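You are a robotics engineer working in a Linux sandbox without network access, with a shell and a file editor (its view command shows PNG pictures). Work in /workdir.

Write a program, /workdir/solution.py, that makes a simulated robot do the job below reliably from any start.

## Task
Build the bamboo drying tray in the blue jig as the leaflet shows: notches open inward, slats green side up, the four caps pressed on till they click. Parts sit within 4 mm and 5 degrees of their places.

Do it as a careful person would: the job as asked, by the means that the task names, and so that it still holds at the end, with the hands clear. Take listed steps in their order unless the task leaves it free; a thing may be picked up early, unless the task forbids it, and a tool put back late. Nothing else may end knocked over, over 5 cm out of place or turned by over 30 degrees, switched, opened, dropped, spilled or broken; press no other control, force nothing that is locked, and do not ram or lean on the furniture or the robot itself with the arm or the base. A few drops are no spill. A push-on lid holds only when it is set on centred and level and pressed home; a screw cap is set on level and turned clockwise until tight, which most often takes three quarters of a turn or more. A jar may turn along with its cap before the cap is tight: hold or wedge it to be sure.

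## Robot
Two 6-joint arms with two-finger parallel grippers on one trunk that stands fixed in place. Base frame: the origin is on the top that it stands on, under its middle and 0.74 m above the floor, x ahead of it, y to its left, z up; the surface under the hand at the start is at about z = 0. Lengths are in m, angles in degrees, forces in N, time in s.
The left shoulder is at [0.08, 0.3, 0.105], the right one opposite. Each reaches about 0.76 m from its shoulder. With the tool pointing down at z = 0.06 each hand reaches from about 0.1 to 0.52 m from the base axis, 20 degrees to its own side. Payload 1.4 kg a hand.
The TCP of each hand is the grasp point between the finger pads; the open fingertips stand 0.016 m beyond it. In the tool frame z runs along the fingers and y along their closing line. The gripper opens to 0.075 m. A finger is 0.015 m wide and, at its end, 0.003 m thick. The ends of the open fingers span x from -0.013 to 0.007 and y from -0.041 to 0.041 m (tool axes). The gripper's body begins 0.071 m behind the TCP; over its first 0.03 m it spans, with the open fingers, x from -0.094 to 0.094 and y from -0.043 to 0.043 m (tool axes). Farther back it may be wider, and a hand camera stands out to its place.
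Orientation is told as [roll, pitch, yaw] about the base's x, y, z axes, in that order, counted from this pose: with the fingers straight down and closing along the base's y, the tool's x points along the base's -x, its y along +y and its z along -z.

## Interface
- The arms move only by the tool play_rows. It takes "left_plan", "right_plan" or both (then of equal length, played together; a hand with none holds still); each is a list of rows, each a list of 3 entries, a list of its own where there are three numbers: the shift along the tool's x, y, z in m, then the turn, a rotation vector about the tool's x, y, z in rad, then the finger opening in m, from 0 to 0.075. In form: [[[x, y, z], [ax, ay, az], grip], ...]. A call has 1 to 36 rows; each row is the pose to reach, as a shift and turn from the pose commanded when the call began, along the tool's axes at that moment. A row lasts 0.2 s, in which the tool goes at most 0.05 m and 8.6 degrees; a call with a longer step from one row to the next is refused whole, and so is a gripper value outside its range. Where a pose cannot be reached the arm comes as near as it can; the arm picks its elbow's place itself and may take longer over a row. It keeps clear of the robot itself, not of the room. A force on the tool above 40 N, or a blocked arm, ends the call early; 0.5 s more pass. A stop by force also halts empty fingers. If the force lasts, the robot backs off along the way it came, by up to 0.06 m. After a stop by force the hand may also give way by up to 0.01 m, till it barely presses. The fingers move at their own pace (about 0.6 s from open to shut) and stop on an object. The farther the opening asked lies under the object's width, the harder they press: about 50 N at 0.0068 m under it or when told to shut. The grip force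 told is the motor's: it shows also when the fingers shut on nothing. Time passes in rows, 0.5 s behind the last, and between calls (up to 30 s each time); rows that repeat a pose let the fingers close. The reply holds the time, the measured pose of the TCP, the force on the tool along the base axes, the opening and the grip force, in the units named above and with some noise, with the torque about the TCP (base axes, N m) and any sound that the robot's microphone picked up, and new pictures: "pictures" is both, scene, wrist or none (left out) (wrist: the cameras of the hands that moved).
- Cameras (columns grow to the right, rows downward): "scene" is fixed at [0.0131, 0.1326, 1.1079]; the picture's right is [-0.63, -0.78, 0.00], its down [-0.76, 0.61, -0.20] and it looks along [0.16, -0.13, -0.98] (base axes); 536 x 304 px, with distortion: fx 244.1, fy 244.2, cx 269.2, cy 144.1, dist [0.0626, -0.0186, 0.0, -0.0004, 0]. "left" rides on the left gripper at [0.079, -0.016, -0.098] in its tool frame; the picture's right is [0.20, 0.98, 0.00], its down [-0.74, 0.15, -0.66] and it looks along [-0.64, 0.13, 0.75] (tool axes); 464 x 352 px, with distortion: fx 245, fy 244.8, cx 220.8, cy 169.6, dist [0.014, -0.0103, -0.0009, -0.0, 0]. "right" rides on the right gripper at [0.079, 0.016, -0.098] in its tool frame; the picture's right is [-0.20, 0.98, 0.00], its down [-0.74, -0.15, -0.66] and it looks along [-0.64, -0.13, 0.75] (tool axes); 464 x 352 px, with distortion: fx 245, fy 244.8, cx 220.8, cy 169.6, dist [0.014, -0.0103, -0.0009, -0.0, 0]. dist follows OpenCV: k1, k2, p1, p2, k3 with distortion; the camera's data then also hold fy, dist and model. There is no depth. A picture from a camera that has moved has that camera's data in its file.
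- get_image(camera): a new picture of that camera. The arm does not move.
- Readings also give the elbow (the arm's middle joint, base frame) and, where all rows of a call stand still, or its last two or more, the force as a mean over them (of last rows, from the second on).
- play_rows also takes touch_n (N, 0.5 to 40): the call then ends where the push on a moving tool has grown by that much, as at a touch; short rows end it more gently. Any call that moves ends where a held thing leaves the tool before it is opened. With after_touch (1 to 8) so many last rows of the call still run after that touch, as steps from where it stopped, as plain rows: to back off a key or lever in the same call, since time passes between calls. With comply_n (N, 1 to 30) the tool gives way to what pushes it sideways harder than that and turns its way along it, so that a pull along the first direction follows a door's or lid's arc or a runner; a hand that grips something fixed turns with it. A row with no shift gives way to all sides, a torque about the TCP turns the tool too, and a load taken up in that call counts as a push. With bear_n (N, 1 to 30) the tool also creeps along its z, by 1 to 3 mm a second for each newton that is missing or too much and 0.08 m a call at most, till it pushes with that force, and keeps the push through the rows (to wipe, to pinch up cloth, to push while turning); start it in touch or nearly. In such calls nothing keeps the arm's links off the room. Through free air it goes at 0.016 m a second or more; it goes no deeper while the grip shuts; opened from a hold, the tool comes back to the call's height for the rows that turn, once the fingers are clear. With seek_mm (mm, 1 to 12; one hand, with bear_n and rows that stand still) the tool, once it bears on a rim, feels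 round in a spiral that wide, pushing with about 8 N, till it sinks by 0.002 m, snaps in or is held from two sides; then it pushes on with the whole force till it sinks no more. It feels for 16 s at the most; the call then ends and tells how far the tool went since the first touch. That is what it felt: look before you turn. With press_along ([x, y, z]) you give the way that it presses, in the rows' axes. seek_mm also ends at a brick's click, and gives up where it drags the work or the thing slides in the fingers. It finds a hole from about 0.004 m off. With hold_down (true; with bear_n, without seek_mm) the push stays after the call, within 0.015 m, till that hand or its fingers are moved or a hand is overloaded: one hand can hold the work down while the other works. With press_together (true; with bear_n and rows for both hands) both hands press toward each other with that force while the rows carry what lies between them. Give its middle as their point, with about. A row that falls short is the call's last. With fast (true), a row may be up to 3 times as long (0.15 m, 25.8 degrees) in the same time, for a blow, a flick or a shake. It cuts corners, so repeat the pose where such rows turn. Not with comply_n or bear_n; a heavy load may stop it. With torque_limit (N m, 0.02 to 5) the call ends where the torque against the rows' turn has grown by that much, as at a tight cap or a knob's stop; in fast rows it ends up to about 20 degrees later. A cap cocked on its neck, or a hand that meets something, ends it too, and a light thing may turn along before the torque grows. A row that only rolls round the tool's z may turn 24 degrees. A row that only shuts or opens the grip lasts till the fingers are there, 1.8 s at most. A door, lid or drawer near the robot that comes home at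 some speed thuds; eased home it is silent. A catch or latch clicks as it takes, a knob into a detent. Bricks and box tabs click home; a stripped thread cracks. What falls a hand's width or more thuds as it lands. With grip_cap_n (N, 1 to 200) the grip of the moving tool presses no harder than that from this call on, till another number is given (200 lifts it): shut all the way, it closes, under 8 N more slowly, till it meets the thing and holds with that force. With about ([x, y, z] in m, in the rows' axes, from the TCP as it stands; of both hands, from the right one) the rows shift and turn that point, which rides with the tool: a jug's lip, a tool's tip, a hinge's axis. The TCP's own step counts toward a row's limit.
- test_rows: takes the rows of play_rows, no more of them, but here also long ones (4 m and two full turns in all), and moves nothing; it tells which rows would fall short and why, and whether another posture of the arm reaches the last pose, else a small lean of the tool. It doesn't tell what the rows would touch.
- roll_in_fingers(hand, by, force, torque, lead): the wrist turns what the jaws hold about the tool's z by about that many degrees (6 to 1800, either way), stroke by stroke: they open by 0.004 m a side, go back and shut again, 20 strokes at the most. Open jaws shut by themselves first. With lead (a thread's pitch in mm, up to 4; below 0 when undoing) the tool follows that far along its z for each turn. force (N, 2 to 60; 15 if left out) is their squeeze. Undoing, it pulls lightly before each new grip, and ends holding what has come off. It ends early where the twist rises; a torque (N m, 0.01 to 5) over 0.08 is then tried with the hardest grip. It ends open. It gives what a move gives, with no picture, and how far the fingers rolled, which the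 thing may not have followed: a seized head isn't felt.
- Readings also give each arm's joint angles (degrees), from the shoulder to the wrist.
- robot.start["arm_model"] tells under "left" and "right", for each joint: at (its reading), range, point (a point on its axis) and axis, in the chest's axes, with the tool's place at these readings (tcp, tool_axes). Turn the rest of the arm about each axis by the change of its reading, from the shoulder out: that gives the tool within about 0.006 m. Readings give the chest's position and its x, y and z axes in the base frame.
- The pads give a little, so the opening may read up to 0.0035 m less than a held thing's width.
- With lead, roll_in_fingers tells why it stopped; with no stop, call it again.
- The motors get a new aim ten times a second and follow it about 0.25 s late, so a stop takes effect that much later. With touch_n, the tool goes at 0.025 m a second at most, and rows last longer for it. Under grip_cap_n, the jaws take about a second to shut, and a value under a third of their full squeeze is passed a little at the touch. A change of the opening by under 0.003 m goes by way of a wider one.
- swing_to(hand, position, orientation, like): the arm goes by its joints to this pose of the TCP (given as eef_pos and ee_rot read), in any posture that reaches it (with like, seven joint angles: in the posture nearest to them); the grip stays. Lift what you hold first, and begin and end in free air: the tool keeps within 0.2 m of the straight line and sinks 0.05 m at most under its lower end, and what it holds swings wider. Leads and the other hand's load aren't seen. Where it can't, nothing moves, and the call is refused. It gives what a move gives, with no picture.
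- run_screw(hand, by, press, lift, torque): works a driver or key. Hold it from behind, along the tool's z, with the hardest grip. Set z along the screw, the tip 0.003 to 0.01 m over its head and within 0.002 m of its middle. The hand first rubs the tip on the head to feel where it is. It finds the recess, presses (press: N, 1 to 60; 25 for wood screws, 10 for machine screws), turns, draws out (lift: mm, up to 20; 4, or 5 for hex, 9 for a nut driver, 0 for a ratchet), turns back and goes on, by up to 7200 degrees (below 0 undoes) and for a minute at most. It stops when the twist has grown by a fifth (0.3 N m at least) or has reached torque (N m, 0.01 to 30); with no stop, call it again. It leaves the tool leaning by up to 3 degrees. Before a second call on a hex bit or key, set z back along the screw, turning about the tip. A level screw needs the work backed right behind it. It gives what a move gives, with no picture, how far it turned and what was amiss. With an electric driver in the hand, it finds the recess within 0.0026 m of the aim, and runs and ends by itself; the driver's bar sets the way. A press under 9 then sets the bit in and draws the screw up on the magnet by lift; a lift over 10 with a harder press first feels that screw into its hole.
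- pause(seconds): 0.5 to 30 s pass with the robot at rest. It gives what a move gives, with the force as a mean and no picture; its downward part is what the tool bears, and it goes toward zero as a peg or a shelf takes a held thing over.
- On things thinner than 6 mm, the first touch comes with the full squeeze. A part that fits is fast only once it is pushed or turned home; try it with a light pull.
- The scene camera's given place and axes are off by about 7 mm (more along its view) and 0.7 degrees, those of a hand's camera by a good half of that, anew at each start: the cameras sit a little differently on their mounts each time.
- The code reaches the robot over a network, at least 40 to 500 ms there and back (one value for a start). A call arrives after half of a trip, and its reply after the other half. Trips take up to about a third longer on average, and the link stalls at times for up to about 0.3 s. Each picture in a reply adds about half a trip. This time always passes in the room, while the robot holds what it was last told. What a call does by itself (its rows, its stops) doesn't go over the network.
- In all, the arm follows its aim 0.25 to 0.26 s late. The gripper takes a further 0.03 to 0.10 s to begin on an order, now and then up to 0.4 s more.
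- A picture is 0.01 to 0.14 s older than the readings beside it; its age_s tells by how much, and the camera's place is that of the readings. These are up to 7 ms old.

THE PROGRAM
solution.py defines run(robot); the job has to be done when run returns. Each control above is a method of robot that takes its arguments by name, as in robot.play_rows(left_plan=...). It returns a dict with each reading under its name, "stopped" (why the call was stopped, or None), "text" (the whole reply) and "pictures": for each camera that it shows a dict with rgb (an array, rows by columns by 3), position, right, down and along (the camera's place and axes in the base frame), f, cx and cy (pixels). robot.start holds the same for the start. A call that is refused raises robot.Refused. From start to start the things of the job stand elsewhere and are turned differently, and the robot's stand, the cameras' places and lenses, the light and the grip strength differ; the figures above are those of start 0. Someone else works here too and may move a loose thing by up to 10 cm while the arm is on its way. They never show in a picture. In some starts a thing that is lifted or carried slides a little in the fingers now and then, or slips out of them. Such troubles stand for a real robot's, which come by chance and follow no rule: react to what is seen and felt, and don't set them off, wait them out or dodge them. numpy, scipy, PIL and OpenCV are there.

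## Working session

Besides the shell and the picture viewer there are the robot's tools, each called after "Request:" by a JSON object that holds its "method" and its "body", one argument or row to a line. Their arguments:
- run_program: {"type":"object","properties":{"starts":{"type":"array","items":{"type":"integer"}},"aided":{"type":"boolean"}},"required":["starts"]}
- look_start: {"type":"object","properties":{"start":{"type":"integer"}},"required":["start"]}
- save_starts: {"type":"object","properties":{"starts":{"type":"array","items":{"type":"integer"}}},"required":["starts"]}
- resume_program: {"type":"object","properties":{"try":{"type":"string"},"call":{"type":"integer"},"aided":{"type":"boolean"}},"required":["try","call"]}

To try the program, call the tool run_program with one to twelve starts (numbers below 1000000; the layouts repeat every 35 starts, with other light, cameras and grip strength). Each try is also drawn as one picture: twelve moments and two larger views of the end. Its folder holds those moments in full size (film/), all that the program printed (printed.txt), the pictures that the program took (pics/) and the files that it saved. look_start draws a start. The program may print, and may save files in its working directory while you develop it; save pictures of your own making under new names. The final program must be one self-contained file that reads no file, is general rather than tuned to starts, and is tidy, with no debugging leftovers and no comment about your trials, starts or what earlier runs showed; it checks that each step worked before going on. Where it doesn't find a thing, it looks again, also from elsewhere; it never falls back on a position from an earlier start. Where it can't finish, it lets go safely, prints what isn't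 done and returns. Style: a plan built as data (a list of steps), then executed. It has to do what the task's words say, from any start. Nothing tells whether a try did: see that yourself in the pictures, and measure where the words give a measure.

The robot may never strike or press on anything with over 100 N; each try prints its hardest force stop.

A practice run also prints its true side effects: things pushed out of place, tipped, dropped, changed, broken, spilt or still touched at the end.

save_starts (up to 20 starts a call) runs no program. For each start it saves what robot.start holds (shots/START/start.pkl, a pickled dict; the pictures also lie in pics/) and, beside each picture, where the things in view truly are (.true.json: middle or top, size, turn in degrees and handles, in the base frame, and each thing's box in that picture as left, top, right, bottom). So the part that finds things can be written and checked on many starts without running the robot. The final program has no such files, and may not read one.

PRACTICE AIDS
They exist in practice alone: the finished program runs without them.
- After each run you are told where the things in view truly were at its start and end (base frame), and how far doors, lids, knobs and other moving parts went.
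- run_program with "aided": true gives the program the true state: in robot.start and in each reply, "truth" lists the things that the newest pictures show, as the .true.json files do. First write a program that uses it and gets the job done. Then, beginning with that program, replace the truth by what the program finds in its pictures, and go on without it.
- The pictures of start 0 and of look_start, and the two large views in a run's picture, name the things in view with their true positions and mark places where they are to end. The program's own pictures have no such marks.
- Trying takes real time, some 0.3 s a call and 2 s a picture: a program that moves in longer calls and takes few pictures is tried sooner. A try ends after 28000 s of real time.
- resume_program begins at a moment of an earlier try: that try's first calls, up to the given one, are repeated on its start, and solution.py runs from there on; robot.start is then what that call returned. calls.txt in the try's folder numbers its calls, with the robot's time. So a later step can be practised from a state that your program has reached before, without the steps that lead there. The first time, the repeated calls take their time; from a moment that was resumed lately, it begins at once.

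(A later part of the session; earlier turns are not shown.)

View /workdir/tmp/m6.png

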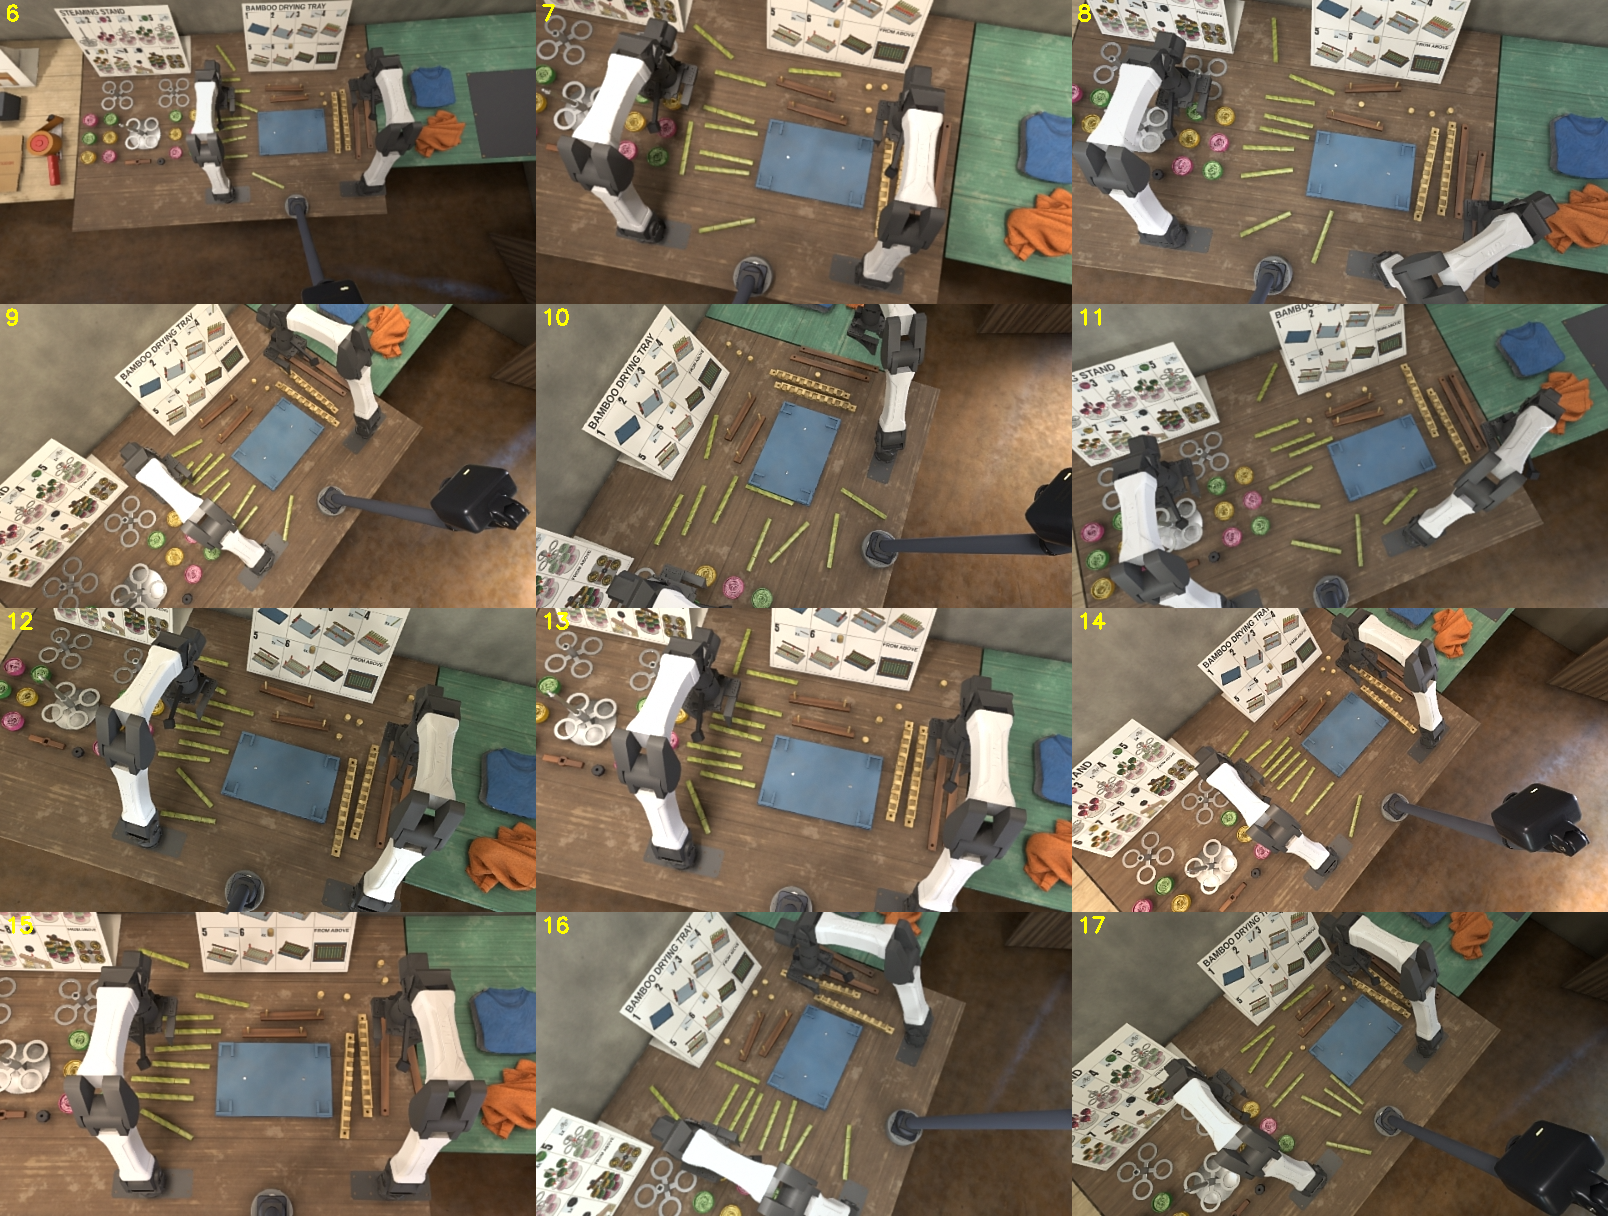

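View /workdir/tmp/m18.png

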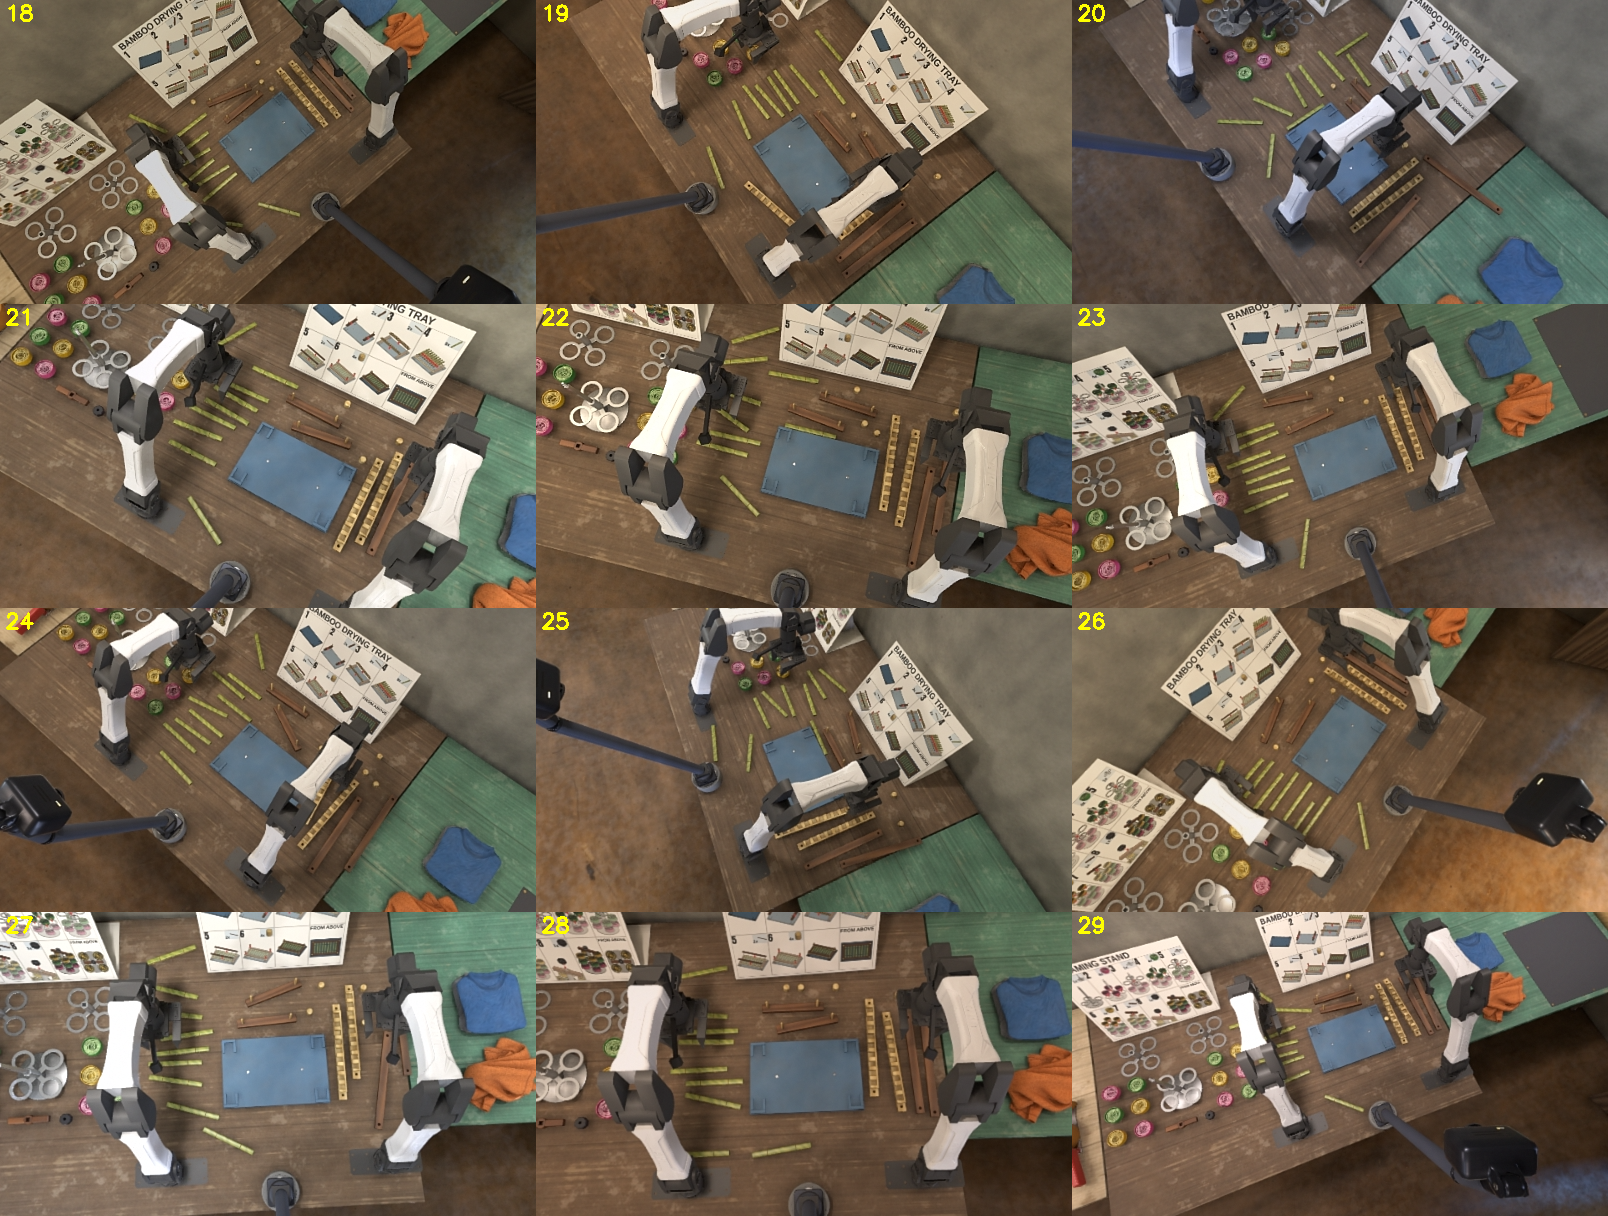

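```bash
cd /workdir; cat > tmp/plot_layouts.py <<'E'
import json, numpy as np, cv2, pickle
tiles=[]
for i in range(35):
    th={}
    for c in ('scene','left','right'):
        for t in json.load(open(f'shots/{i}/pics/000_{c}.true.json'))['things']:
            th[(t['name'],tuple(t['centre']))]=t
    im=np.full((330,480,3),255,np.uint8)
    S=380
    P=lambda x,y:(int(240-y*S),int(290-x*S))
    from collections import Counter
    cnt=Counter(k[0] for k in th)
    print(i,dict(cnt))
    for t in th.values():
        x,y,_=t['centre'];a=np.radians(t['yaw']);sx,sy,_=t['size']
        R=np.array([[np.cos(a),-np.sin(a)],[np.sin(a),np.cos(a)]])
        pts=[P(*(np.array([x,y])+R@np.array([u*sx/2,v*sy/2]))) for u,v in((1,1),(1,-1),(-1,-1),(-1,1))]
        col={'pinned foot batten':(0,0,200),'notched rail':(0,180,220),'brown cover strip':(30,60,120),'green bamboo slat':(0,160,0),'bamboo pin cap':(200,0,200)}.get(t['name'],(200,100,0))
        cv2.fillPoly(im,[np.array(pts)],col)
    for y in(.3,-.3): cv2.circle(im,P(.06,y),15,(0,0,0),1)
    cv2.circle(im,P(0,0),5,(0,0,0),1)
    cv2.putText(im,str(i),(5,20),0,0.7,(0,0,0),2); cv2.rectangle(im,(0,0),(479,329),(0,0,0))
    tiles.append(im)
tiles.append(tiles[0]*0)
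for k in range(3):
    cv2.imwrite(f'tmp/lay{k}.png',np.vstack([np.hstack(tiles[k*12+j*3:k*12+j*3+3]) for j in range(4)]))
E
python3 tmp/plot_layouts.py; python3 -c "
import pickle
for i in range(35):
  d=pickle.load(open(f'/workdir/shots/{i}/start.pkl','rb'))
  print(i,d['left_eef_pos'],d['left_ee_rot'],d['right_eef_pos'],d['right_ee_rot'], d['right_joint angles'])
"
```

```text
0 {'pinned foot batten': 2, 'notched rail': 2, 'brown cover strip': 2, 'green bamboo slat': 9, 'bamboo pin cap': 1}
1 {'pinned foot batten': 2, 'notched rail': 2, 'brown cover strip': 2, 'green bamboo slat': 9, 'bamboo pin cap': 1}
2 {'pinned foot batten': 2, 'notched rail': 2, 'brown cover strip': 2, 'green bamboo slat': 9, 'bamboo pin cap': 1}
3 {'pinned foot batten': 2, 'notched rail': 2, 'brown cover strip': 2, 'green bamboo slat': 9, 'bamboo pin cap': 1}
4 {'pinned foot batten': 2, 'notched rail': 2, 'brown cover strip': 2, 'green bamboo slat': 9, 'bamboo pin cap': 1}
5 {'pinned foot batten': 2, 'notched rail': 2, 'brown cover strip': 2, 'green bamboo slat': 9, 'bamboo pin cap': 1}
6 {'pinned foot batten': 2, 'notched rail': 2, 'brown cover strip': 2, 'green bamboo slat': 9, 'bamboo pin cap': 1}
7 {'pinned foot batten': 2, 'notched rail': 2, 'brown cover strip': 2, 'green bamboo slat': 9, 'bamboo pin cap': 1}
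8 {'pinned foot batten': 2, 'notched rail': 2, 'brown cover strip': 2, 'green bamboo slat': 9, 'bamboo pin cap': 1}
9 {'pinned foot batten': 2, 'notched rail': 2, 'brown cover strip': 2, 'green bamboo slat': 9, 'bamboo pin cap': 1}
10 {'pinned foot batten': 2, 'notched rail': 2, 'brown cover strip': 2, 'green bamboo slat': 9, 'bamboo pin cap': 1}
11 {'pinned foot batten': 2, 'notched rail': 2, 'brown cover strip': 2, 'green bamboo slat': 9, 'bamboo pin cap': 1}
12 {'pinned foot batten': 2, 'notched rail': 2, 'brown cover strip': 2, 'green bamboo slat': 9, 'bamboo pin cap': 1}
13 {'pinned foot batten': 2, 'notched rail': 2, 'brown cover strip': 2, 'green bamboo slat': 9, 'bamboo pin cap': 1}
14 {'pinned foot batten': 2, 'notched rail': 2, 'brown cover strip': 2, 'green bamboo slat': 9, 'bamboo pin cap': 1}
15 {'pinned foot batten': 2, 'notched rail': 2, 'brown cover strip': 2, 'green bamboo slat': 9, 'bamboo pin cap': 1}
16 {'pinned foot batten': 2, 'notched rail': 2, 'brown cover strip': 2, 'green bamboo slat': 9, 'bamboo pin cap': 1}
17 {'pinned foot batten': 2, 'notched rail': 2, 'brown cover strip': 2, 'green bamboo slat': 9, 'bamboo pin cap': 1}
18 {'pinned foot batten': 2, 'notched rail': 2, 'brown cover strip': 2, 'green bamboo slat': 9, 'bamboo pin cap': 1}
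19 {'pinned foot batten': 2, 'notched rail': 2, 'brown cover strip': 2, 'green bamboo slat': 9, 'bamboo pin cap': 1}
20 {'pinned foot batten': 2, 'notched rail': 2, 'brown cover strip': 2, 'green bamboo slat': 9, 'bamboo pin cap': 1}
21 {'pinned foot batten': 2, 'notched rail': 2, 'brown cover strip': 2, 'green bamboo slat': 9, 'bamboo pin cap': 1}
22 {'pinned foot batten': 2, 'notched rail': 2, 'brown cover strip': 2, 'green bamboo slat': 9, 'bamboo pin cap': 1}
23 {'pinned foot batten': 2, 'notched rail': 2, 'brown cover strip': 2, 'green bamboo slat': 9, 'bamboo pin cap': 1}
24 {'pinned foot batten': 2, 'notched rail': 2, 'brown cover strip': 2, 'green bamboo slat': 9, 'bamboo pin cap': 1}
25 {'pinned foot batten': 2, 'notched rail': 2, 'brown cover strip': 2, 'green bamboo slat': 9, 'bamboo pin cap': 1}
26 {'pinned foot batten': 2, 'notched rail': 2, 'brown cover strip': 2, 'green bamboo slat': 9, 'bamboo pin cap': 1}
27 {'pinned foot batten': 2, 'notched rail': 2, 'brown cover strip': 2, 'green bamboo slat': 9, 'bamboo pin cap': 1}
28 {'pinned foot batten': 2, 'notched rail': 2, 'brown cover strip': 2, 'green bamboo slat': 9, 'bamboo pin cap': 1}
29 {'pinned foot batten': 2, 'notched rail': 2, 'brown cover strip': 2, 'green bamboo slat': 9, 'bamboo pin cap': 1}
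30 {'pinned foot batten': 2, 'notched rail': 2, 'brown cover strip': 2, 'green bamboo slat': 9, 'bamboo pin cap': 1}
31 {'pinned foot batten': 2, 'notched rail': 2, 'brown cover strip': 2, 'green bamboo slat': 9, 'bamboo pin cap': 1}
32 {'pinned foot batten': 2, 'notched rail': 2, 'brown cover strip': 2, 'green bamboo slat': 9, 'bamboo pin cap': 1}
33 {'pinned foot batten': 2, 'notched rail': 2, 'brown cover strip': 2, 'green bamboo slat': 9, 'bamboo pin cap': 1}
34 {'pinned foot batten': 2, 'notched rail': 2, 'brown cover strip': 2, 'green bamboo slat': 9, 'bamboo pin cap': 1}
0 [0.3938, 0.2961, 0.1256] [-0.3, 1.7, 0.0] [0.399, -0.296, 0.1274] [0.4, 1.1, 0.0] [0.4, 26.2, 0.0, 71.9, 83.0, 89.6, 0.5]
1 [0.3973, 0.2958, 0.1063] [-0.4, 0.8, 0.0] [0.397, -0.2958, 0.1209] [0.2, 1.7, -0.1] [0.5, 26.1, 0.0, 73.6, 81.9, 89.7, 0.6]
2 [0.3968, 0.2956, 0.1156] [-0.5, 0.9, 0.2] [0.397, -0.2965, 0.121] [0.2, 1.7, -0.1] [0.4, 26.2, 0.0, 73.5, 82.1, 89.7, 0.5]
3 [0.3964, 0.2956, 0.1151] [-0.4, 1.0, 0.0] [0.1882, -0.6278, 0.1176] [-0.3, 0.1, -0.3] [-62.2, 21.7, 0.0, 80.3, 77.8, 90.2, -61.9]
4 [0.3962, 0.2962, 0.1158] [-0.4, 0.9, 0.1] [0.3971, -0.2957, 0.1208] [0.3, 1.5, 0.0] [0.5, 26.1, 0.0, 73.7, 81.8, 89.7, 0.6]
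5 [0.3972, 0.296, 0.1167] [-0.4, 0.8, 0.1] [0.3965, -0.2959, 0.1221] [0.3, 1.7, -0.4] [0.4, 26.1, 0.0, 73.4, 82.2, 89.7, 0.9]
6 [0.3979, 0.2954, 0.1084] [-0.4, 0.6, 0.0] [0.3976, -0.2964, 0.1251] [0.2, 0.6, 0.0] [0.4, 25.3, 0.0, 73.7, 81.6, 89.8, 0.5]
7 [0.3966, 0.2957, 0.1151] [-0.4, 1.0, 0.0] [0.3972, -0.2959, 0.1204] [0.3, 1.7, -0.2] [0.4, 26.2, 0.0, 73.6, 81.9, 89.7, 0.6]
8 [0.3973, 0.2953, 0.1158] [-0.5, 0.7, 0.1] [0.1779, -0.5338, 0.1205] [-0.4, 0.1, 0.0] [-55.2, 2.4, 0.0, 103.2, 74.1, 90.3, -55.2]
9 [0.3981, 0.2958, 0.1168] [-0.4, 0.5, 0.1] [0.398, -0.2964, 0.1203] [0.2, 1.5, -0.2] [0.4, 26.2, 0.0, 73.6, 81.7, 89.8, 0.7]
10 [0.3965, 0.2959, 0.1155] [-0.3, 1.0, -0.1] [0.1875, -0.6281, 0.1185] [-0.5, 0.4, -0.1] [-62.1, 21.6, 0.0, 80.3, 77.8, 90.6, -62.1]
11 [0.3961, 0.2962, 0.1152] [-0.3, 1.1, 0.2] [0.1874, -0.629, 0.1185] [-0.6, 0.4, -0.3] [-62.2, 21.6, 0.0, 80.3, 77.7, 90.6, -61.9]
12 [0.3968, 0.2962, 0.1149] [-0.3, 0.9, 0.2] [0.3978, -0.296, 0.1202] [0.3, 1.5, 0.1] [0.4, 26.2, 0.0, 73.6, 81.7, 89.6, 0.3]
13 [0.3968, 0.2953, 0.1117] [-0.5, 0.8, -0.1] [0.3986, -0.2962, 0.1199] [0.3, 1.3, 0.1] [0.5, 26.2, 0.0, 73.7, 81.4, 89.7, 0.4]
14 [0.3973, 0.2957, 0.1142] [-0.4, 0.9, 0.0] [0.3976, -0.296, 0.1202] [0.3, 1.6, 0.0] [0.5, 26.2, 0.0, 73.6, 81.8, 89.7, 0.5]
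15 [0.3967, 0.2955, 0.115] [-0.4, 0.8, 0.0] [0.3972, -0.2961, 0.1203] [0.3, 1.7, 0.0] [0.4, 26.2, 0.0, 73.6, 81.9, 89.6, 0.4]
16 [0.3983, 0.2957, 0.115] [-0.4, 0.6, 0.0] [0.3969, -0.2963, 0.1205] [0.3, 1.7, 0.0] [0.4, 26.2, 0.0, 73.5, 82.0, 89.7, 0.4]
17 [0.3973, 0.2949, 0.1092] [-0.6, 0.7, 0.1] [0.3974, -0.2958, 0.1205] [0.4, 1.7, 0.0] [0.5, 26.3, 0.0, 73.5, 82.0, 89.6, 0.5]
18 [0.3979, 0.2954, 0.1147] [-0.4, 0.7, 0.0] [0.3967, -0.296, 0.121] [0.4, 1.8, -0.1] [0.4, 26.3, 0.0, 73.4, 82.2, 89.6, 0.5]
19 [0.396, 0.2959, 0.1146] [-0.3, 1.1, 0.1] [0.3981, -0.2962, 0.1203] [0.5, 1.4, 0.9] [0.5, 26.2, 0.0, 73.6, 81.7, 89.6, -0.4]
20 [0.3968, 0.2956, 0.1153] [-0.3, 1.0, 0.0] [0.3977, -0.2961, 0.1207] [0.3, 1.7, -0.1] [0.4, 26.3, 0.0, 73.4, 81.9, 89.7, 0.5]
21 [0.396, 0.2957, 0.1154] [-0.4, 1.2, 0.0] [0.3975, -0.2955, 0.1208] [0.3, 1.5, 0.3] [0.6, 26.1, 0.0, 73.6, 81.8, 89.6, 0.2]
22 [0.3989, 0.2959, 0.1205] [-0.3, 0.5, 0.1] [0.3971, -0.2958, 0.1214] [0.4, 1.7, 0.1] [0.4, 26.3, 0.0, 73.3, 82.1, 89.6, 0.3]
23 [0.396, 0.2963, 0.1153] [-0.2, 1.2, 0.1] [0.3969, -0.2958, 0.121] [0.3, 1.7, 0.0] [0.5, 26.2, 0.0, 73.6, 82.0, 89.7, 0.5]
24 [0.3932, 0.2961, 0.1161] [-0.4, 1.7, 0.2] [0.3973, -0.2962, 0.1207] [0.2, 1.6, -0.3] [0.4, 26.1, 0.0, 73.6, 81.8, 89.8, 0.7]
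25 [0.3981, 0.2959, 0.1166] [-0.3, 0.6, 0.1] [0.3971, -0.2959, 0.1207] [0.3, 1.7, 0.0] [0.5, 26.2, 0.0, 73.5, 82.0, 89.7, 0.5]
26 [0.3965, 0.2963, 0.1149] [-0.2, 1.0, 0.1] [0.3977, -0.2964, 0.1209] [0.2, 1.4, 0.0] [0.4, 26.1, 0.0, 73.7, 81.7, 89.8, 0.4]
27 [0.3982, 0.2959, 0.1163] [-0.3, 0.6, 0.2] [0.3956, -0.2959, 0.1227] [0.4, 2.0, -0.1] [0.5, 26.2, 0.0, 73.3, 82.6, 89.6, 0.5]
28 [0.3983, 0.2957, 0.114] [-0.4, 0.7, 0.1] [0.397, -0.2961, 0.1204] [0.4, 1.8, -0.1] [0.4, 26.2, 0.0, 73.6, 82.0, 89.6, 0.5]
29 [0.3968, 0.2956, 0.115] [-0.3, 1.0, 0.0] [0.3973, -0.2961, 0.1209] [0.2, 1.6, 0.1] [0.5, 26.1, 0.0, 73.6, 81.8, 89.8, 0.4]
30 [0.3959, 0.2959, 0.1128] [-0.4, 1.2, 0.0] [0.3981, -0.296, 0.12] [0.4, 1.5, 0.0] [0.5, 26.2, 0.0, 73.6, 81.7, 89.6, 0.5]
31 [0.3964, 0.2957, 0.1154] [-0.3, 1.1, 0.1] [0.1687, -0.5368, 0.1202] [-0.4, 0.5, -0.1] [-56.8, 2.1, 0.0, 103.6, 74.2, 90.7, -56.7]
32 [0.3973, 0.2954, 0.118] [-0.4, 0.8, 0.0] [0.3973, -0.2958, 0.1206] [0.3, 1.7, 0.0] [0.5, 26.3, 0.0, 73.5, 82.0, 89.6, 0.5]
33 [0.3962, 0.2957, 0.1156] [-0.3, 1.0, 0.0] [0.3968, -0.296, 0.1211] [0.4, 1.8, -0.1] [0.4, 26.2, 0.0, 73.5, 82.1, 89.6, 0.6]
34 [0.3957, 0.2959, 0.1152] [-0.3, 1.3, 0.2] [0.3974, -0.2956, 0.1206] [0.3, 1.5, 0.1] [0.6, 26.1, 0.0, 73.6, 81.8, 89.7, 0.4]
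```

View /workdir/tmp/lay0.png

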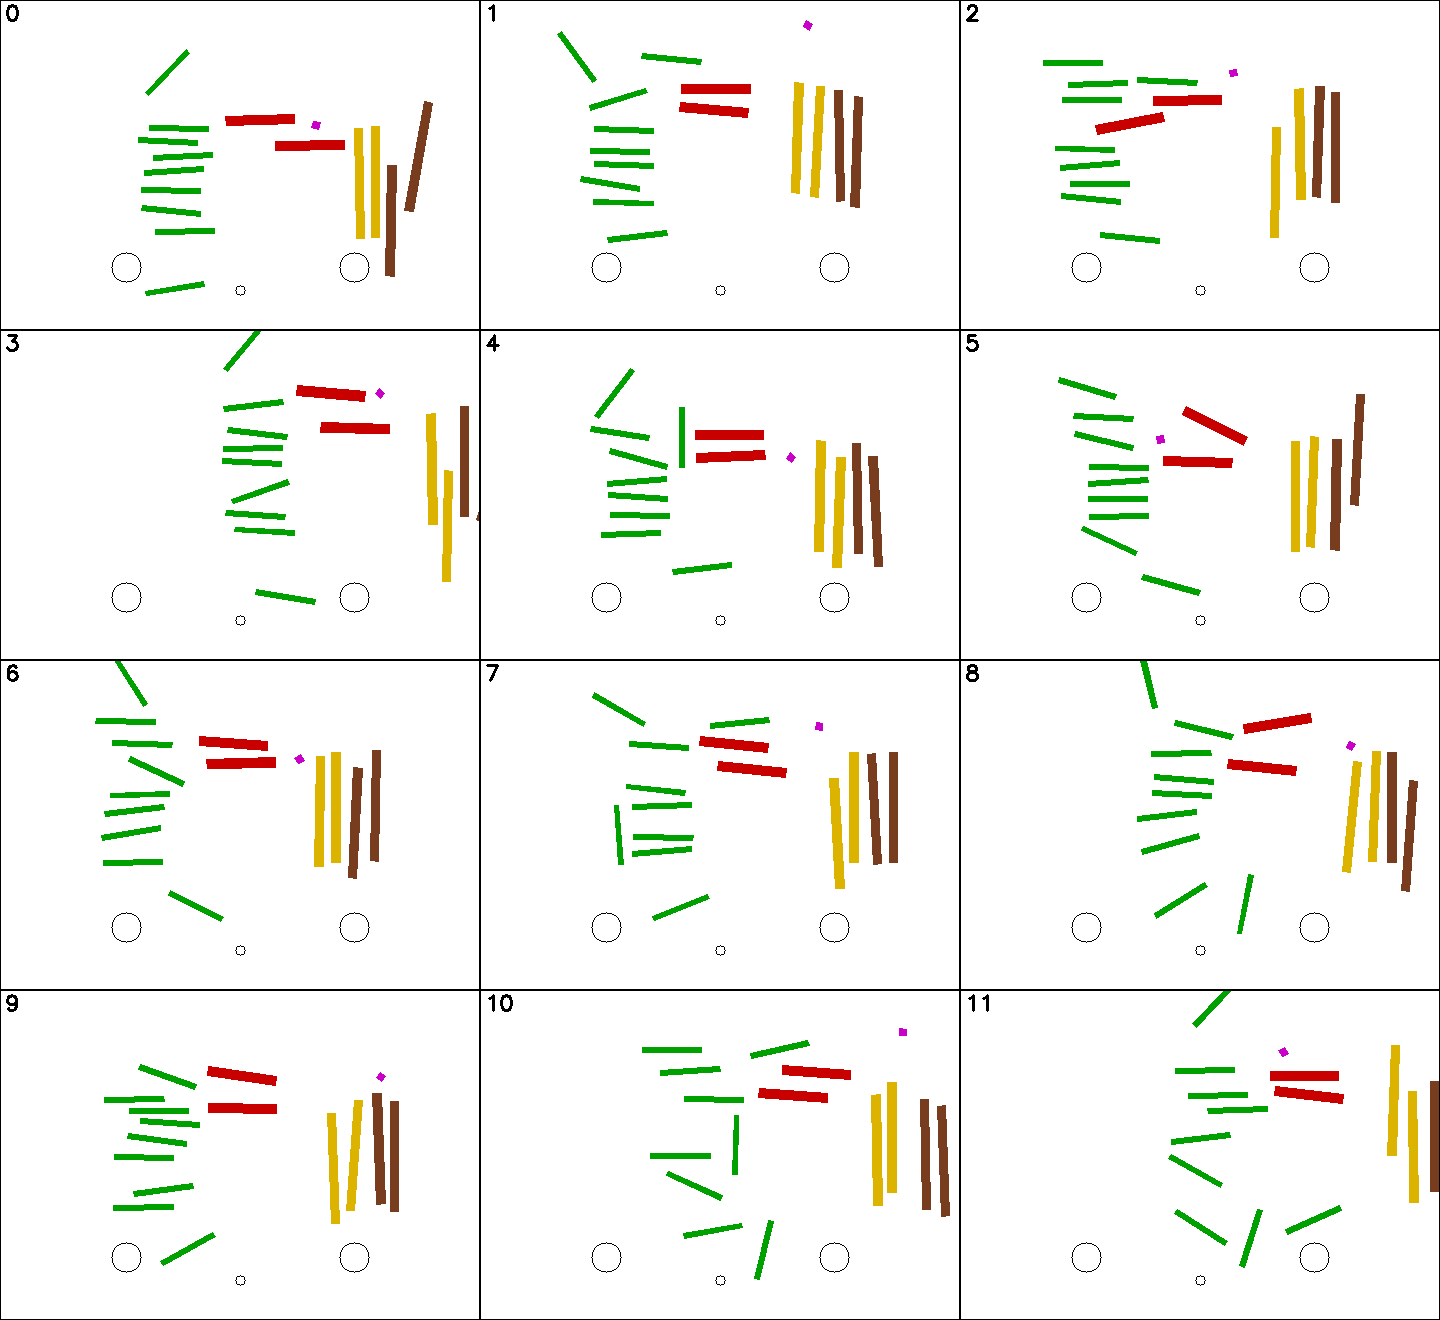

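View /workdir/tmp/lay1.png

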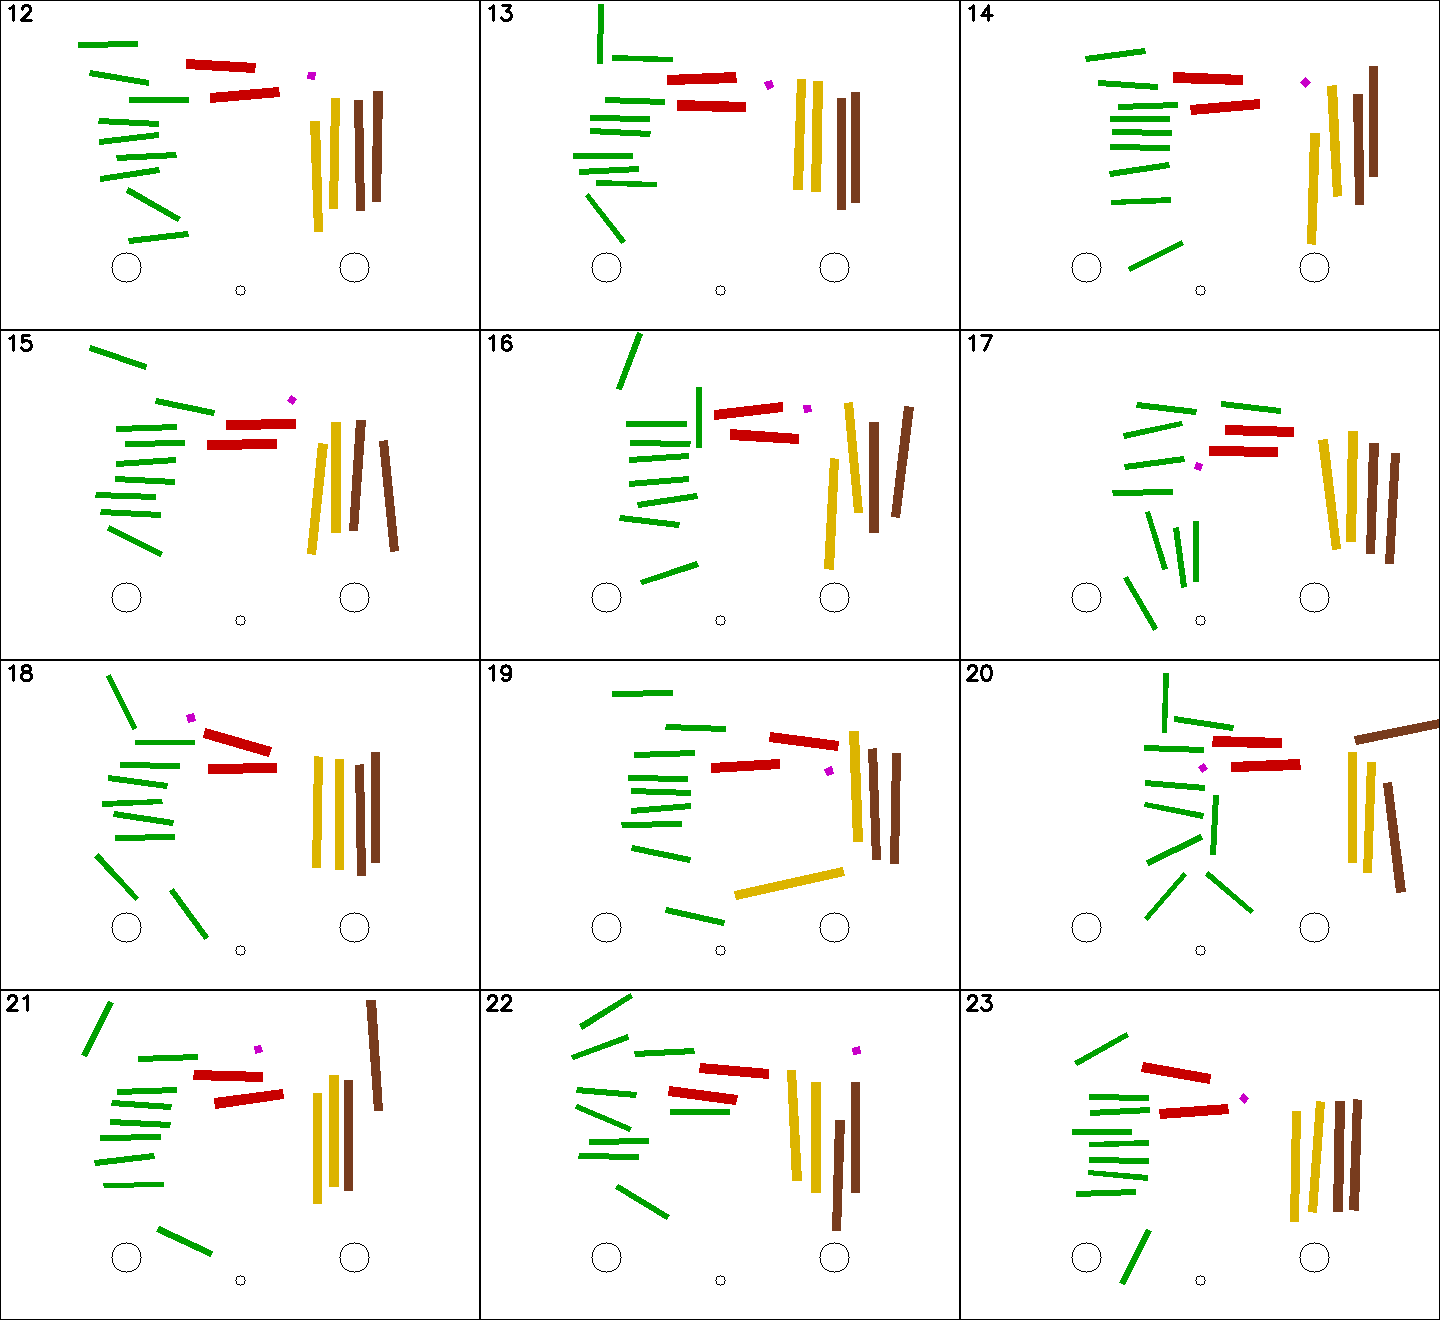

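View /workdir/tmp/lay2.png

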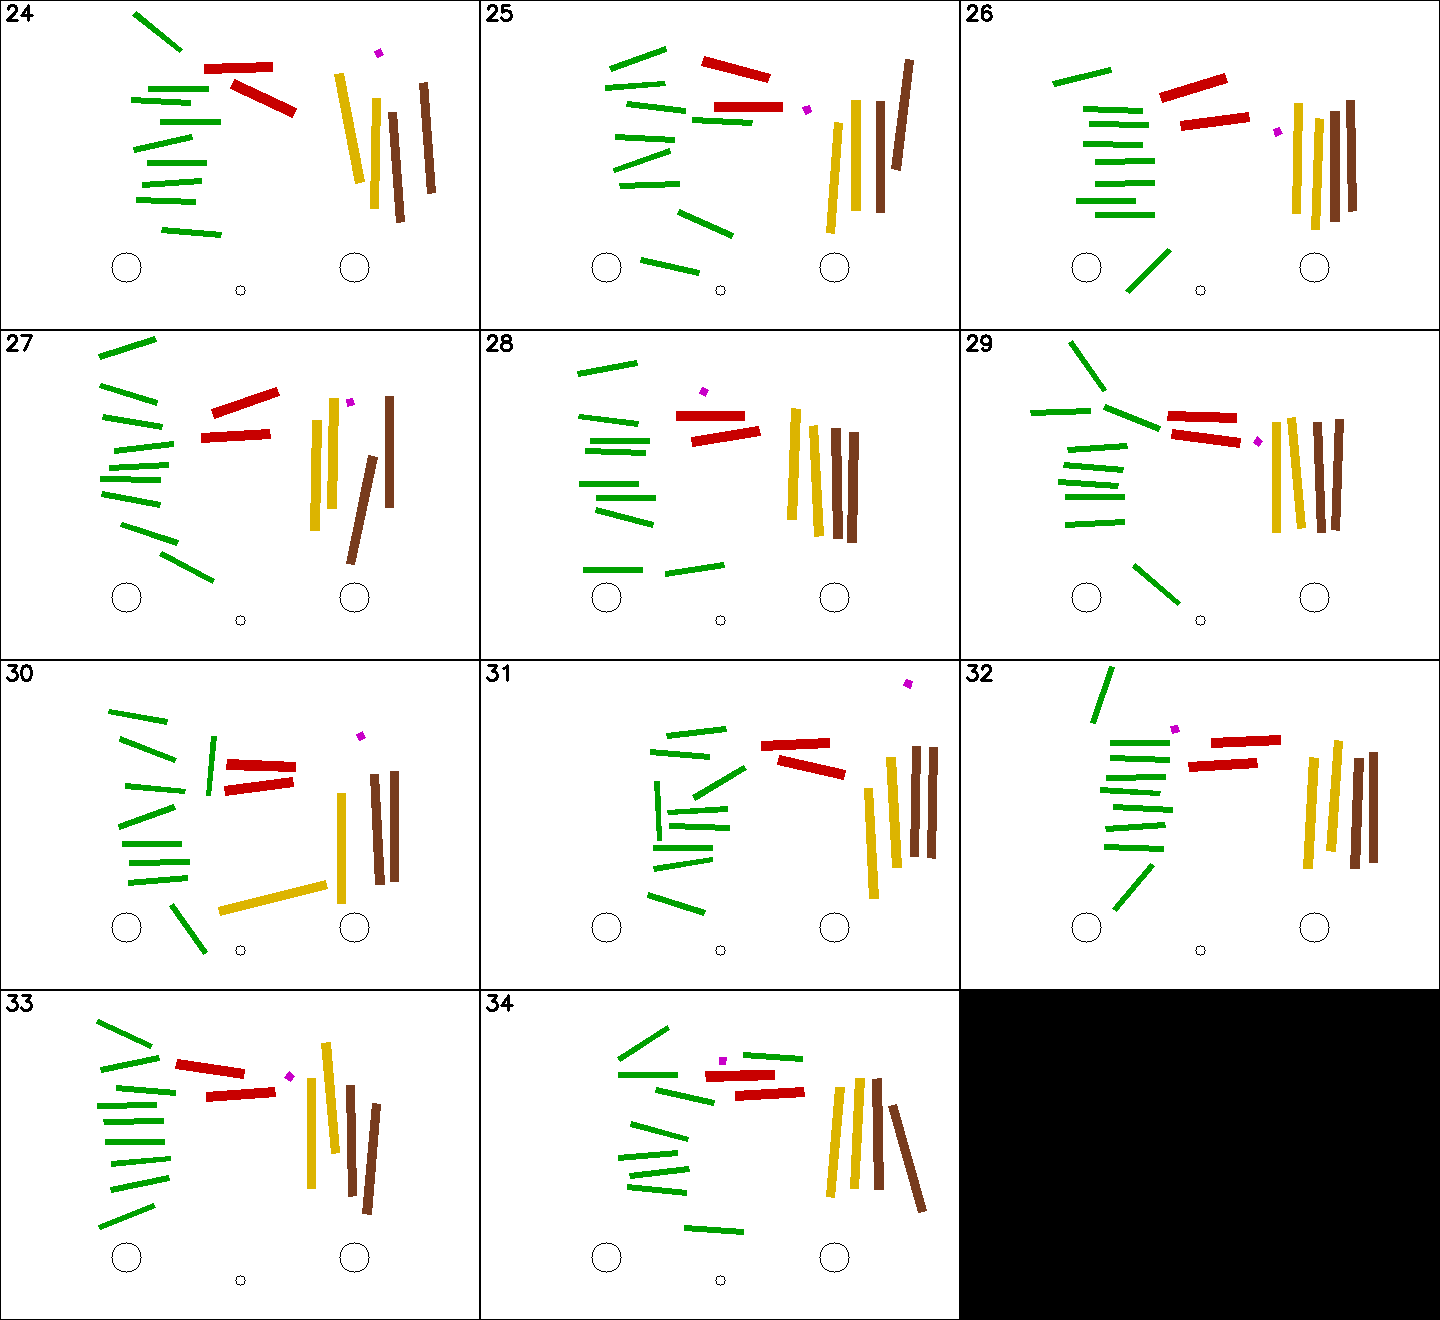

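View /workdir/runs/002_start1/pics/000_scene.png

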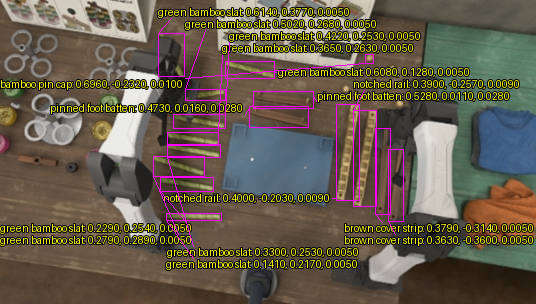

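```bash
cd /workdir; cat > solution.py <<'E'
import numpy as np, os, sys, time, pickle
from scipy.spatial.transform import Rotation as Ro
R0=np.diag([-1.,1,-1])
def rot(rpy): return Ro.from_euler('xyz',rpy,degrees=True).as_matrix()@R0
def run(robot):
    print(os.getcwd(), os.path.exists('/workdir/tmp'), os.cpu_count(), [m for m in dir(robot) if m[0]!='_'])
    print(robot.start.keys())
    def go(h,p,rpy):
        try:
            r=robot.swing_to(hand=h,position=p,orientation=rpy)
            print(h,p,rpy,'->',r[h+'_eef_pos'],r[h+'_ee_rot'],r[h+'_wrist_force'],r['time_s'],r[h+'_joint angles'])
            r=robot.get_image(camera=h)
            return r
        except robot.Refused as e:
            print('refused',p,rpy,e)
    r=go('left',[0.45,0.15,0.2],[0,-35,-20]); print(r['text']); print(r.keys())
    go('left',[0.55,0.12,0.2],[0,-30,-10])
    go('left',[0.60,0.10,0.15],[0,-30,-10])
    go('left',[0.62,0.10,0.10],[0,-30,-10])
    go('left',[0.4,0.1,0.12],[0,20,0])
    go('left',[0.3,0.1,0.08],[0,0,0])
    go('left',[0.35,0.3,0.15],[0,0,0])
    go('right',[0.60,-0.1,0.15],[0,-30,10])
    go('right',[0.62,-0.1,0.10],[0,-30,10])
    go('right',[0.62,0.0,0.12],[0,-30,10])
    go('right',[0.45,0.0,0.10],[0,0,0])
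    go('right',[0.40,-0.23,0.06],[0,0,0])
    go('right',[0.40,-0.23,0.06],[0,0,90])
    go('right',[0.40,-0.23,0.06],[0,0,-90])
    go('right',[0.45,-0.25,0.06],[0,0,0])
    go('right',[0.25,-0.1,0.05],[0,0,0])
E
```

```text
(no output)
```

Request:
{"method": "run_program", "body": {
  "starts": [1],
  "aided": true
}}

```text
start 1: the program ran to its end; ended at 19 s after 24 calls; force stops 0; side effects: none; picture: runs/004_start1/film.png
truly, at the start (base frame, m): pinned foot batten middle [0.473, 0.016, 0.028], turned -5.0 degrees; notched rail middle [0.4, -0.203, 0.009], turned -2.0 degrees; brown cover strip middle [0.379, -0.314, 0.005], turned 1.0 degrees; pinned foot batten middle [0.528, 0.011, 0.028], turned 0.0 degrees; notched rail middle [0.39, -0.257, 0.009], turned -3.0 degrees; brown cover strip middle [0.363, -0.36, 0.005], turned -2.0 degrees; green bamboo slat middle [0.229, 0.254, 0.005], turned -1.0 degrees; green bamboo slat middle [0.279, 0.289, 0.005], turned -9.0 degrees; green bamboo slat middle [0.33, 0.253, 0.005], turned -2.0 degrees; green bamboo slat middle [0.365, 0.263, 0.005], turned -1.0 degrees; green bamboo slat middle [0.422, 0.253, 0.005], turned -2.0 degrees; green bamboo slat middle [0.141, 0.217, 0.005], turned -173.0 degrees; green bamboo slat middle [0.608, 0.128, 0.005], turned 174.0 degrees; green bamboo slat middle [0.502, 0.268, 0.005], turned 17.0 degrees; green bamboo slat middle [0.614, 0.377, 0.005], turned 126.0 degrees; bamboo pin cap middle [0.696, -0.232, 0.01], turned -121.0 degrees
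truly, at the end (base frame, m): pinned foot batten middle [0.473, 0.016, 0.028], turned -5.0 degrees; notched rail middle [0.4, -0.203, 0.009], turned -2.0 degrees; brown cover strip middle [0.379, -0.314, 0.005], turned 1.0 degrees; pinned foot batten middle [0.528, 0.011, 0.028], turned 0.0 degrees; notched rail middle [0.39, -0.257, 0.009], turned -3.0 degrees; brown cover strip middle [0.363, -0.36, 0.005], turned -2.0 degrees; green bamboo slat middle [0.229, 0.254, 0.005], turned -1.0 degrees; green bamboo slat middle [0.279, 0.289, 0.005], turned -9.0 degrees; green bamboo slat middle [0.33, 0.253, 0.005], turned -2.0 degrees; green bamboo slat middle [0.365, 0.263, 0.005], turned -1.0 degrees; green bamboo slat middle [0.422, 0.253, 0.005], turned -2.0 degrees; green bamboo slat middle [0.141, 0.217, 0.005], turned -173.0 degrees; green bamboo slat middle [0.608, 0.128, 0.005], turned 174.0 degrees; green bamboo slat middle [0.502, 0.268, 0.005], turned 17.0 degrees; green bamboo slat middle [0.614, 0.377, 0.005], turned 126.0 degrees; bamboo pin cap middle [0.696, -0.232, 0.01], turned -121.0 degrees
/workdir/runs/004_start1 True 2 ['Refused', 'start']
dict_keys(['stopped', 'text', 'time_s', 'left_eef_pos', 'left_ee_rot', 'left_wrist_force', 'left_moment', 'left_gripper_width', 'left_grasp_force', 'left_joint angles', 'left_elbow', 'right_eef_pos', 'right_ee_rot', 'right_wrist_force', 'right_moment', 'right_gripper_width', 'right_grasp_force', 'right_joint angles', 'right_elbow', 'chest position', 'chest axes', 'truth', 'pictures', 'arm_model'])
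left [0.45, 0.15, 0.2] [0, -35, -20] -> [0.4515, 0.1476, 0.2034] [-0.3, -35.4, -19.6] [-1.2, 0.8, -0.8] 1.1 [21.4, 11.3, 0.0, 78.5, 54.8, 90.7, 1.5]
taken
dict_keys(['stopped', 'text', 'taken', 'truth', 'pictures'])
refused [0.55, 0.12, 0.2] [0, -30, -10] it found no way there; nothing moved
refused [0.6, 0.1, 0.15] [0, -30, -10] it found no way there; nothing moved
refused [0.62, 0.1, 0.1] [0, -30, -10] it found no way there; nothing moved
refused [0.4, 0.1, 0.12] [0, 20, 0] it found no way there; nothing moved
left [0.3, 0.1, 0.08] [0, 0, 0] -> [0.3026, 0.0986, 0.081] [-0.3, -0.5, -0.1] [1.5, -0.2, 1.1] 4.3 [35.1, 17.3, 0.0, 94.6, 67.6, 90.0, 35.0]
left [0.35, 0.3, 0.15] [0, 0, 0] -> [0.3497, 0.2999, 0.1452] [0.4, 0.6, -0.1] [-0.2, -1.5, -1.3] 6.3 [0.2, 14.3, 0.0, 83.9, 82.4, 90.4, 0.1]
refused [0.6, -0.1, 0.15] [0, -30, 10] it found no way there; nothing moved
refused [0.62, -0.1, 0.1] [0, -30, 10] it found no way there; nothing moved
refused [0.62, 0.0, 0.12] [0, -30, 10] it found no way there; nothing moved
refused [0.45, 0.0, 0.1] [0, 0, 0] it found no way there; nothing moved
right [0.4, -0.23, 0.06] [0, 0, 0] -> [0.4023, -0.23, 0.0649] [0.3, -0.5, 0.2] [3.3, -0.3, 1.9] 9.6 [10.2, 27.1, 0.0, 84.6, 67.8, 89.8, 10.0]
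right [0.4, -0.23, 0.06] [0, 0, 90] -> [0.4005, -0.2309, 0.0573] [0.5, -0.1, 89.8] [0.7, -0.6, -1.5] 11.7 [18.3, 21.0, 0.0, 95.1, 64.4, 89.8, -71.6]
right [0.4, -0.23, 0.06] [0, 0, -90] -> [0.3999, -0.2287, 0.0578] [-0.5, 0.0, -89.7] [6.7, -0.5, 0.6] 14.3 [4.6, 17.2, 0.0, 100.2, 63.1, 90.0, 94.3]
right [0.45, -0.25, 0.06] [0, 0, 0] -> [0.4495, -0.2509, 0.0622] [0.0, -0.4, -0.2] [-8.9, -1.6, -1.8] 16.4 [6.4, 38.1, 0.0, 68.0, 73.5, 90.0, 6.6]
right [0.25, -0.1, 0.05] [0, 0, 0] -> [0.251, -0.0991, 0.0486] [0.2, 0.6, 0.4] [3.4, 2.5, -0.4] 18.4 [40.3, 11.0, 0.0, 110.3, 59.1, 89.4, 39.9]
```

```bash
cd /workdir; ls -R runs/004_start1; cat runs/004_start1/calls.txt; python3 -c "
import cv2,glob,numpy as np
fs=sorted(glob.glob('runs/004_start1/pics/*.png'))
print(fs)
ims=[cv2.imread(f)[::-1,::-1] for f in fs if 'scene' not in f and '000_' not in f]
ims=[cv2.resize(i,None,fx=1.3,fy=1.3,interpolation=cv2.INTER_CUBIC) for i in ims]
while len(ims)<9: ims.append(ims[0]*0)
cv2.imwrite('tmp/a.png',np.vstack([np.hstack(ims[j:j+3]) for j in (0,3,6)]))
"
```

```text
runs/004_start1:
calls.txt
film
film.png
pics
printed.txt
solution.py

runs/004_start1/film:
00_0s.png
01_0s.png
02_7s.png
03_7s.png
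04_7s.png
05_12s.png
06_12s.png
07_19s.png
08_19s.png
09_19s.png
10_19s.png
11_19s.png

runs/004_start1/pics:
000_left.json
000_left.png
000_right.json
000_right.png
000_scene.json
000_scene.png
002_left.json
002_left.png
008_left.json
008_left.png
011_left.json
011_left.png
017_right.json
017_right.png
020_right.json
020_right.png
022_right.json
022_right.png
024_right.json
024_right.png
027_right.json
027_right.png
1 1.1 s swing_to
2 1.6 s get_image
3 4.3 s swing_to
4 4.7 s get_image
5 6.3 s swing_to
6 6.7 s get_image
7 9.6 s swing_to
8 10.0 s get_image
9 11.7 s swing_to
10 12.1 s get_image
11 14.3 s swing_to
12 14.7 s get_image
13 16.4 s swing_to
14 16.8 s get_image
15 18.4 s swing_to
16 18.8 s get_image
['runs/004_start1/pics/000_left.png', 'runs/004_start1/pics/000_right.png', 'runs/004_start1/pics/000_scene.png', 'runs/004_start1/pics/002_left.png', 'runs/004_start1/pics/008_left.png', 'runs/004_start1/pics/011_left.png', 'runs/004_start1/pics/017_right.png', 'runs/004_start1/pics/020_right.png', 'runs/004_start1/pics/022_right.png', 'runs/004_start1/pics/024_right.png', 'runs/004_start1/pics/027_right.png']
```

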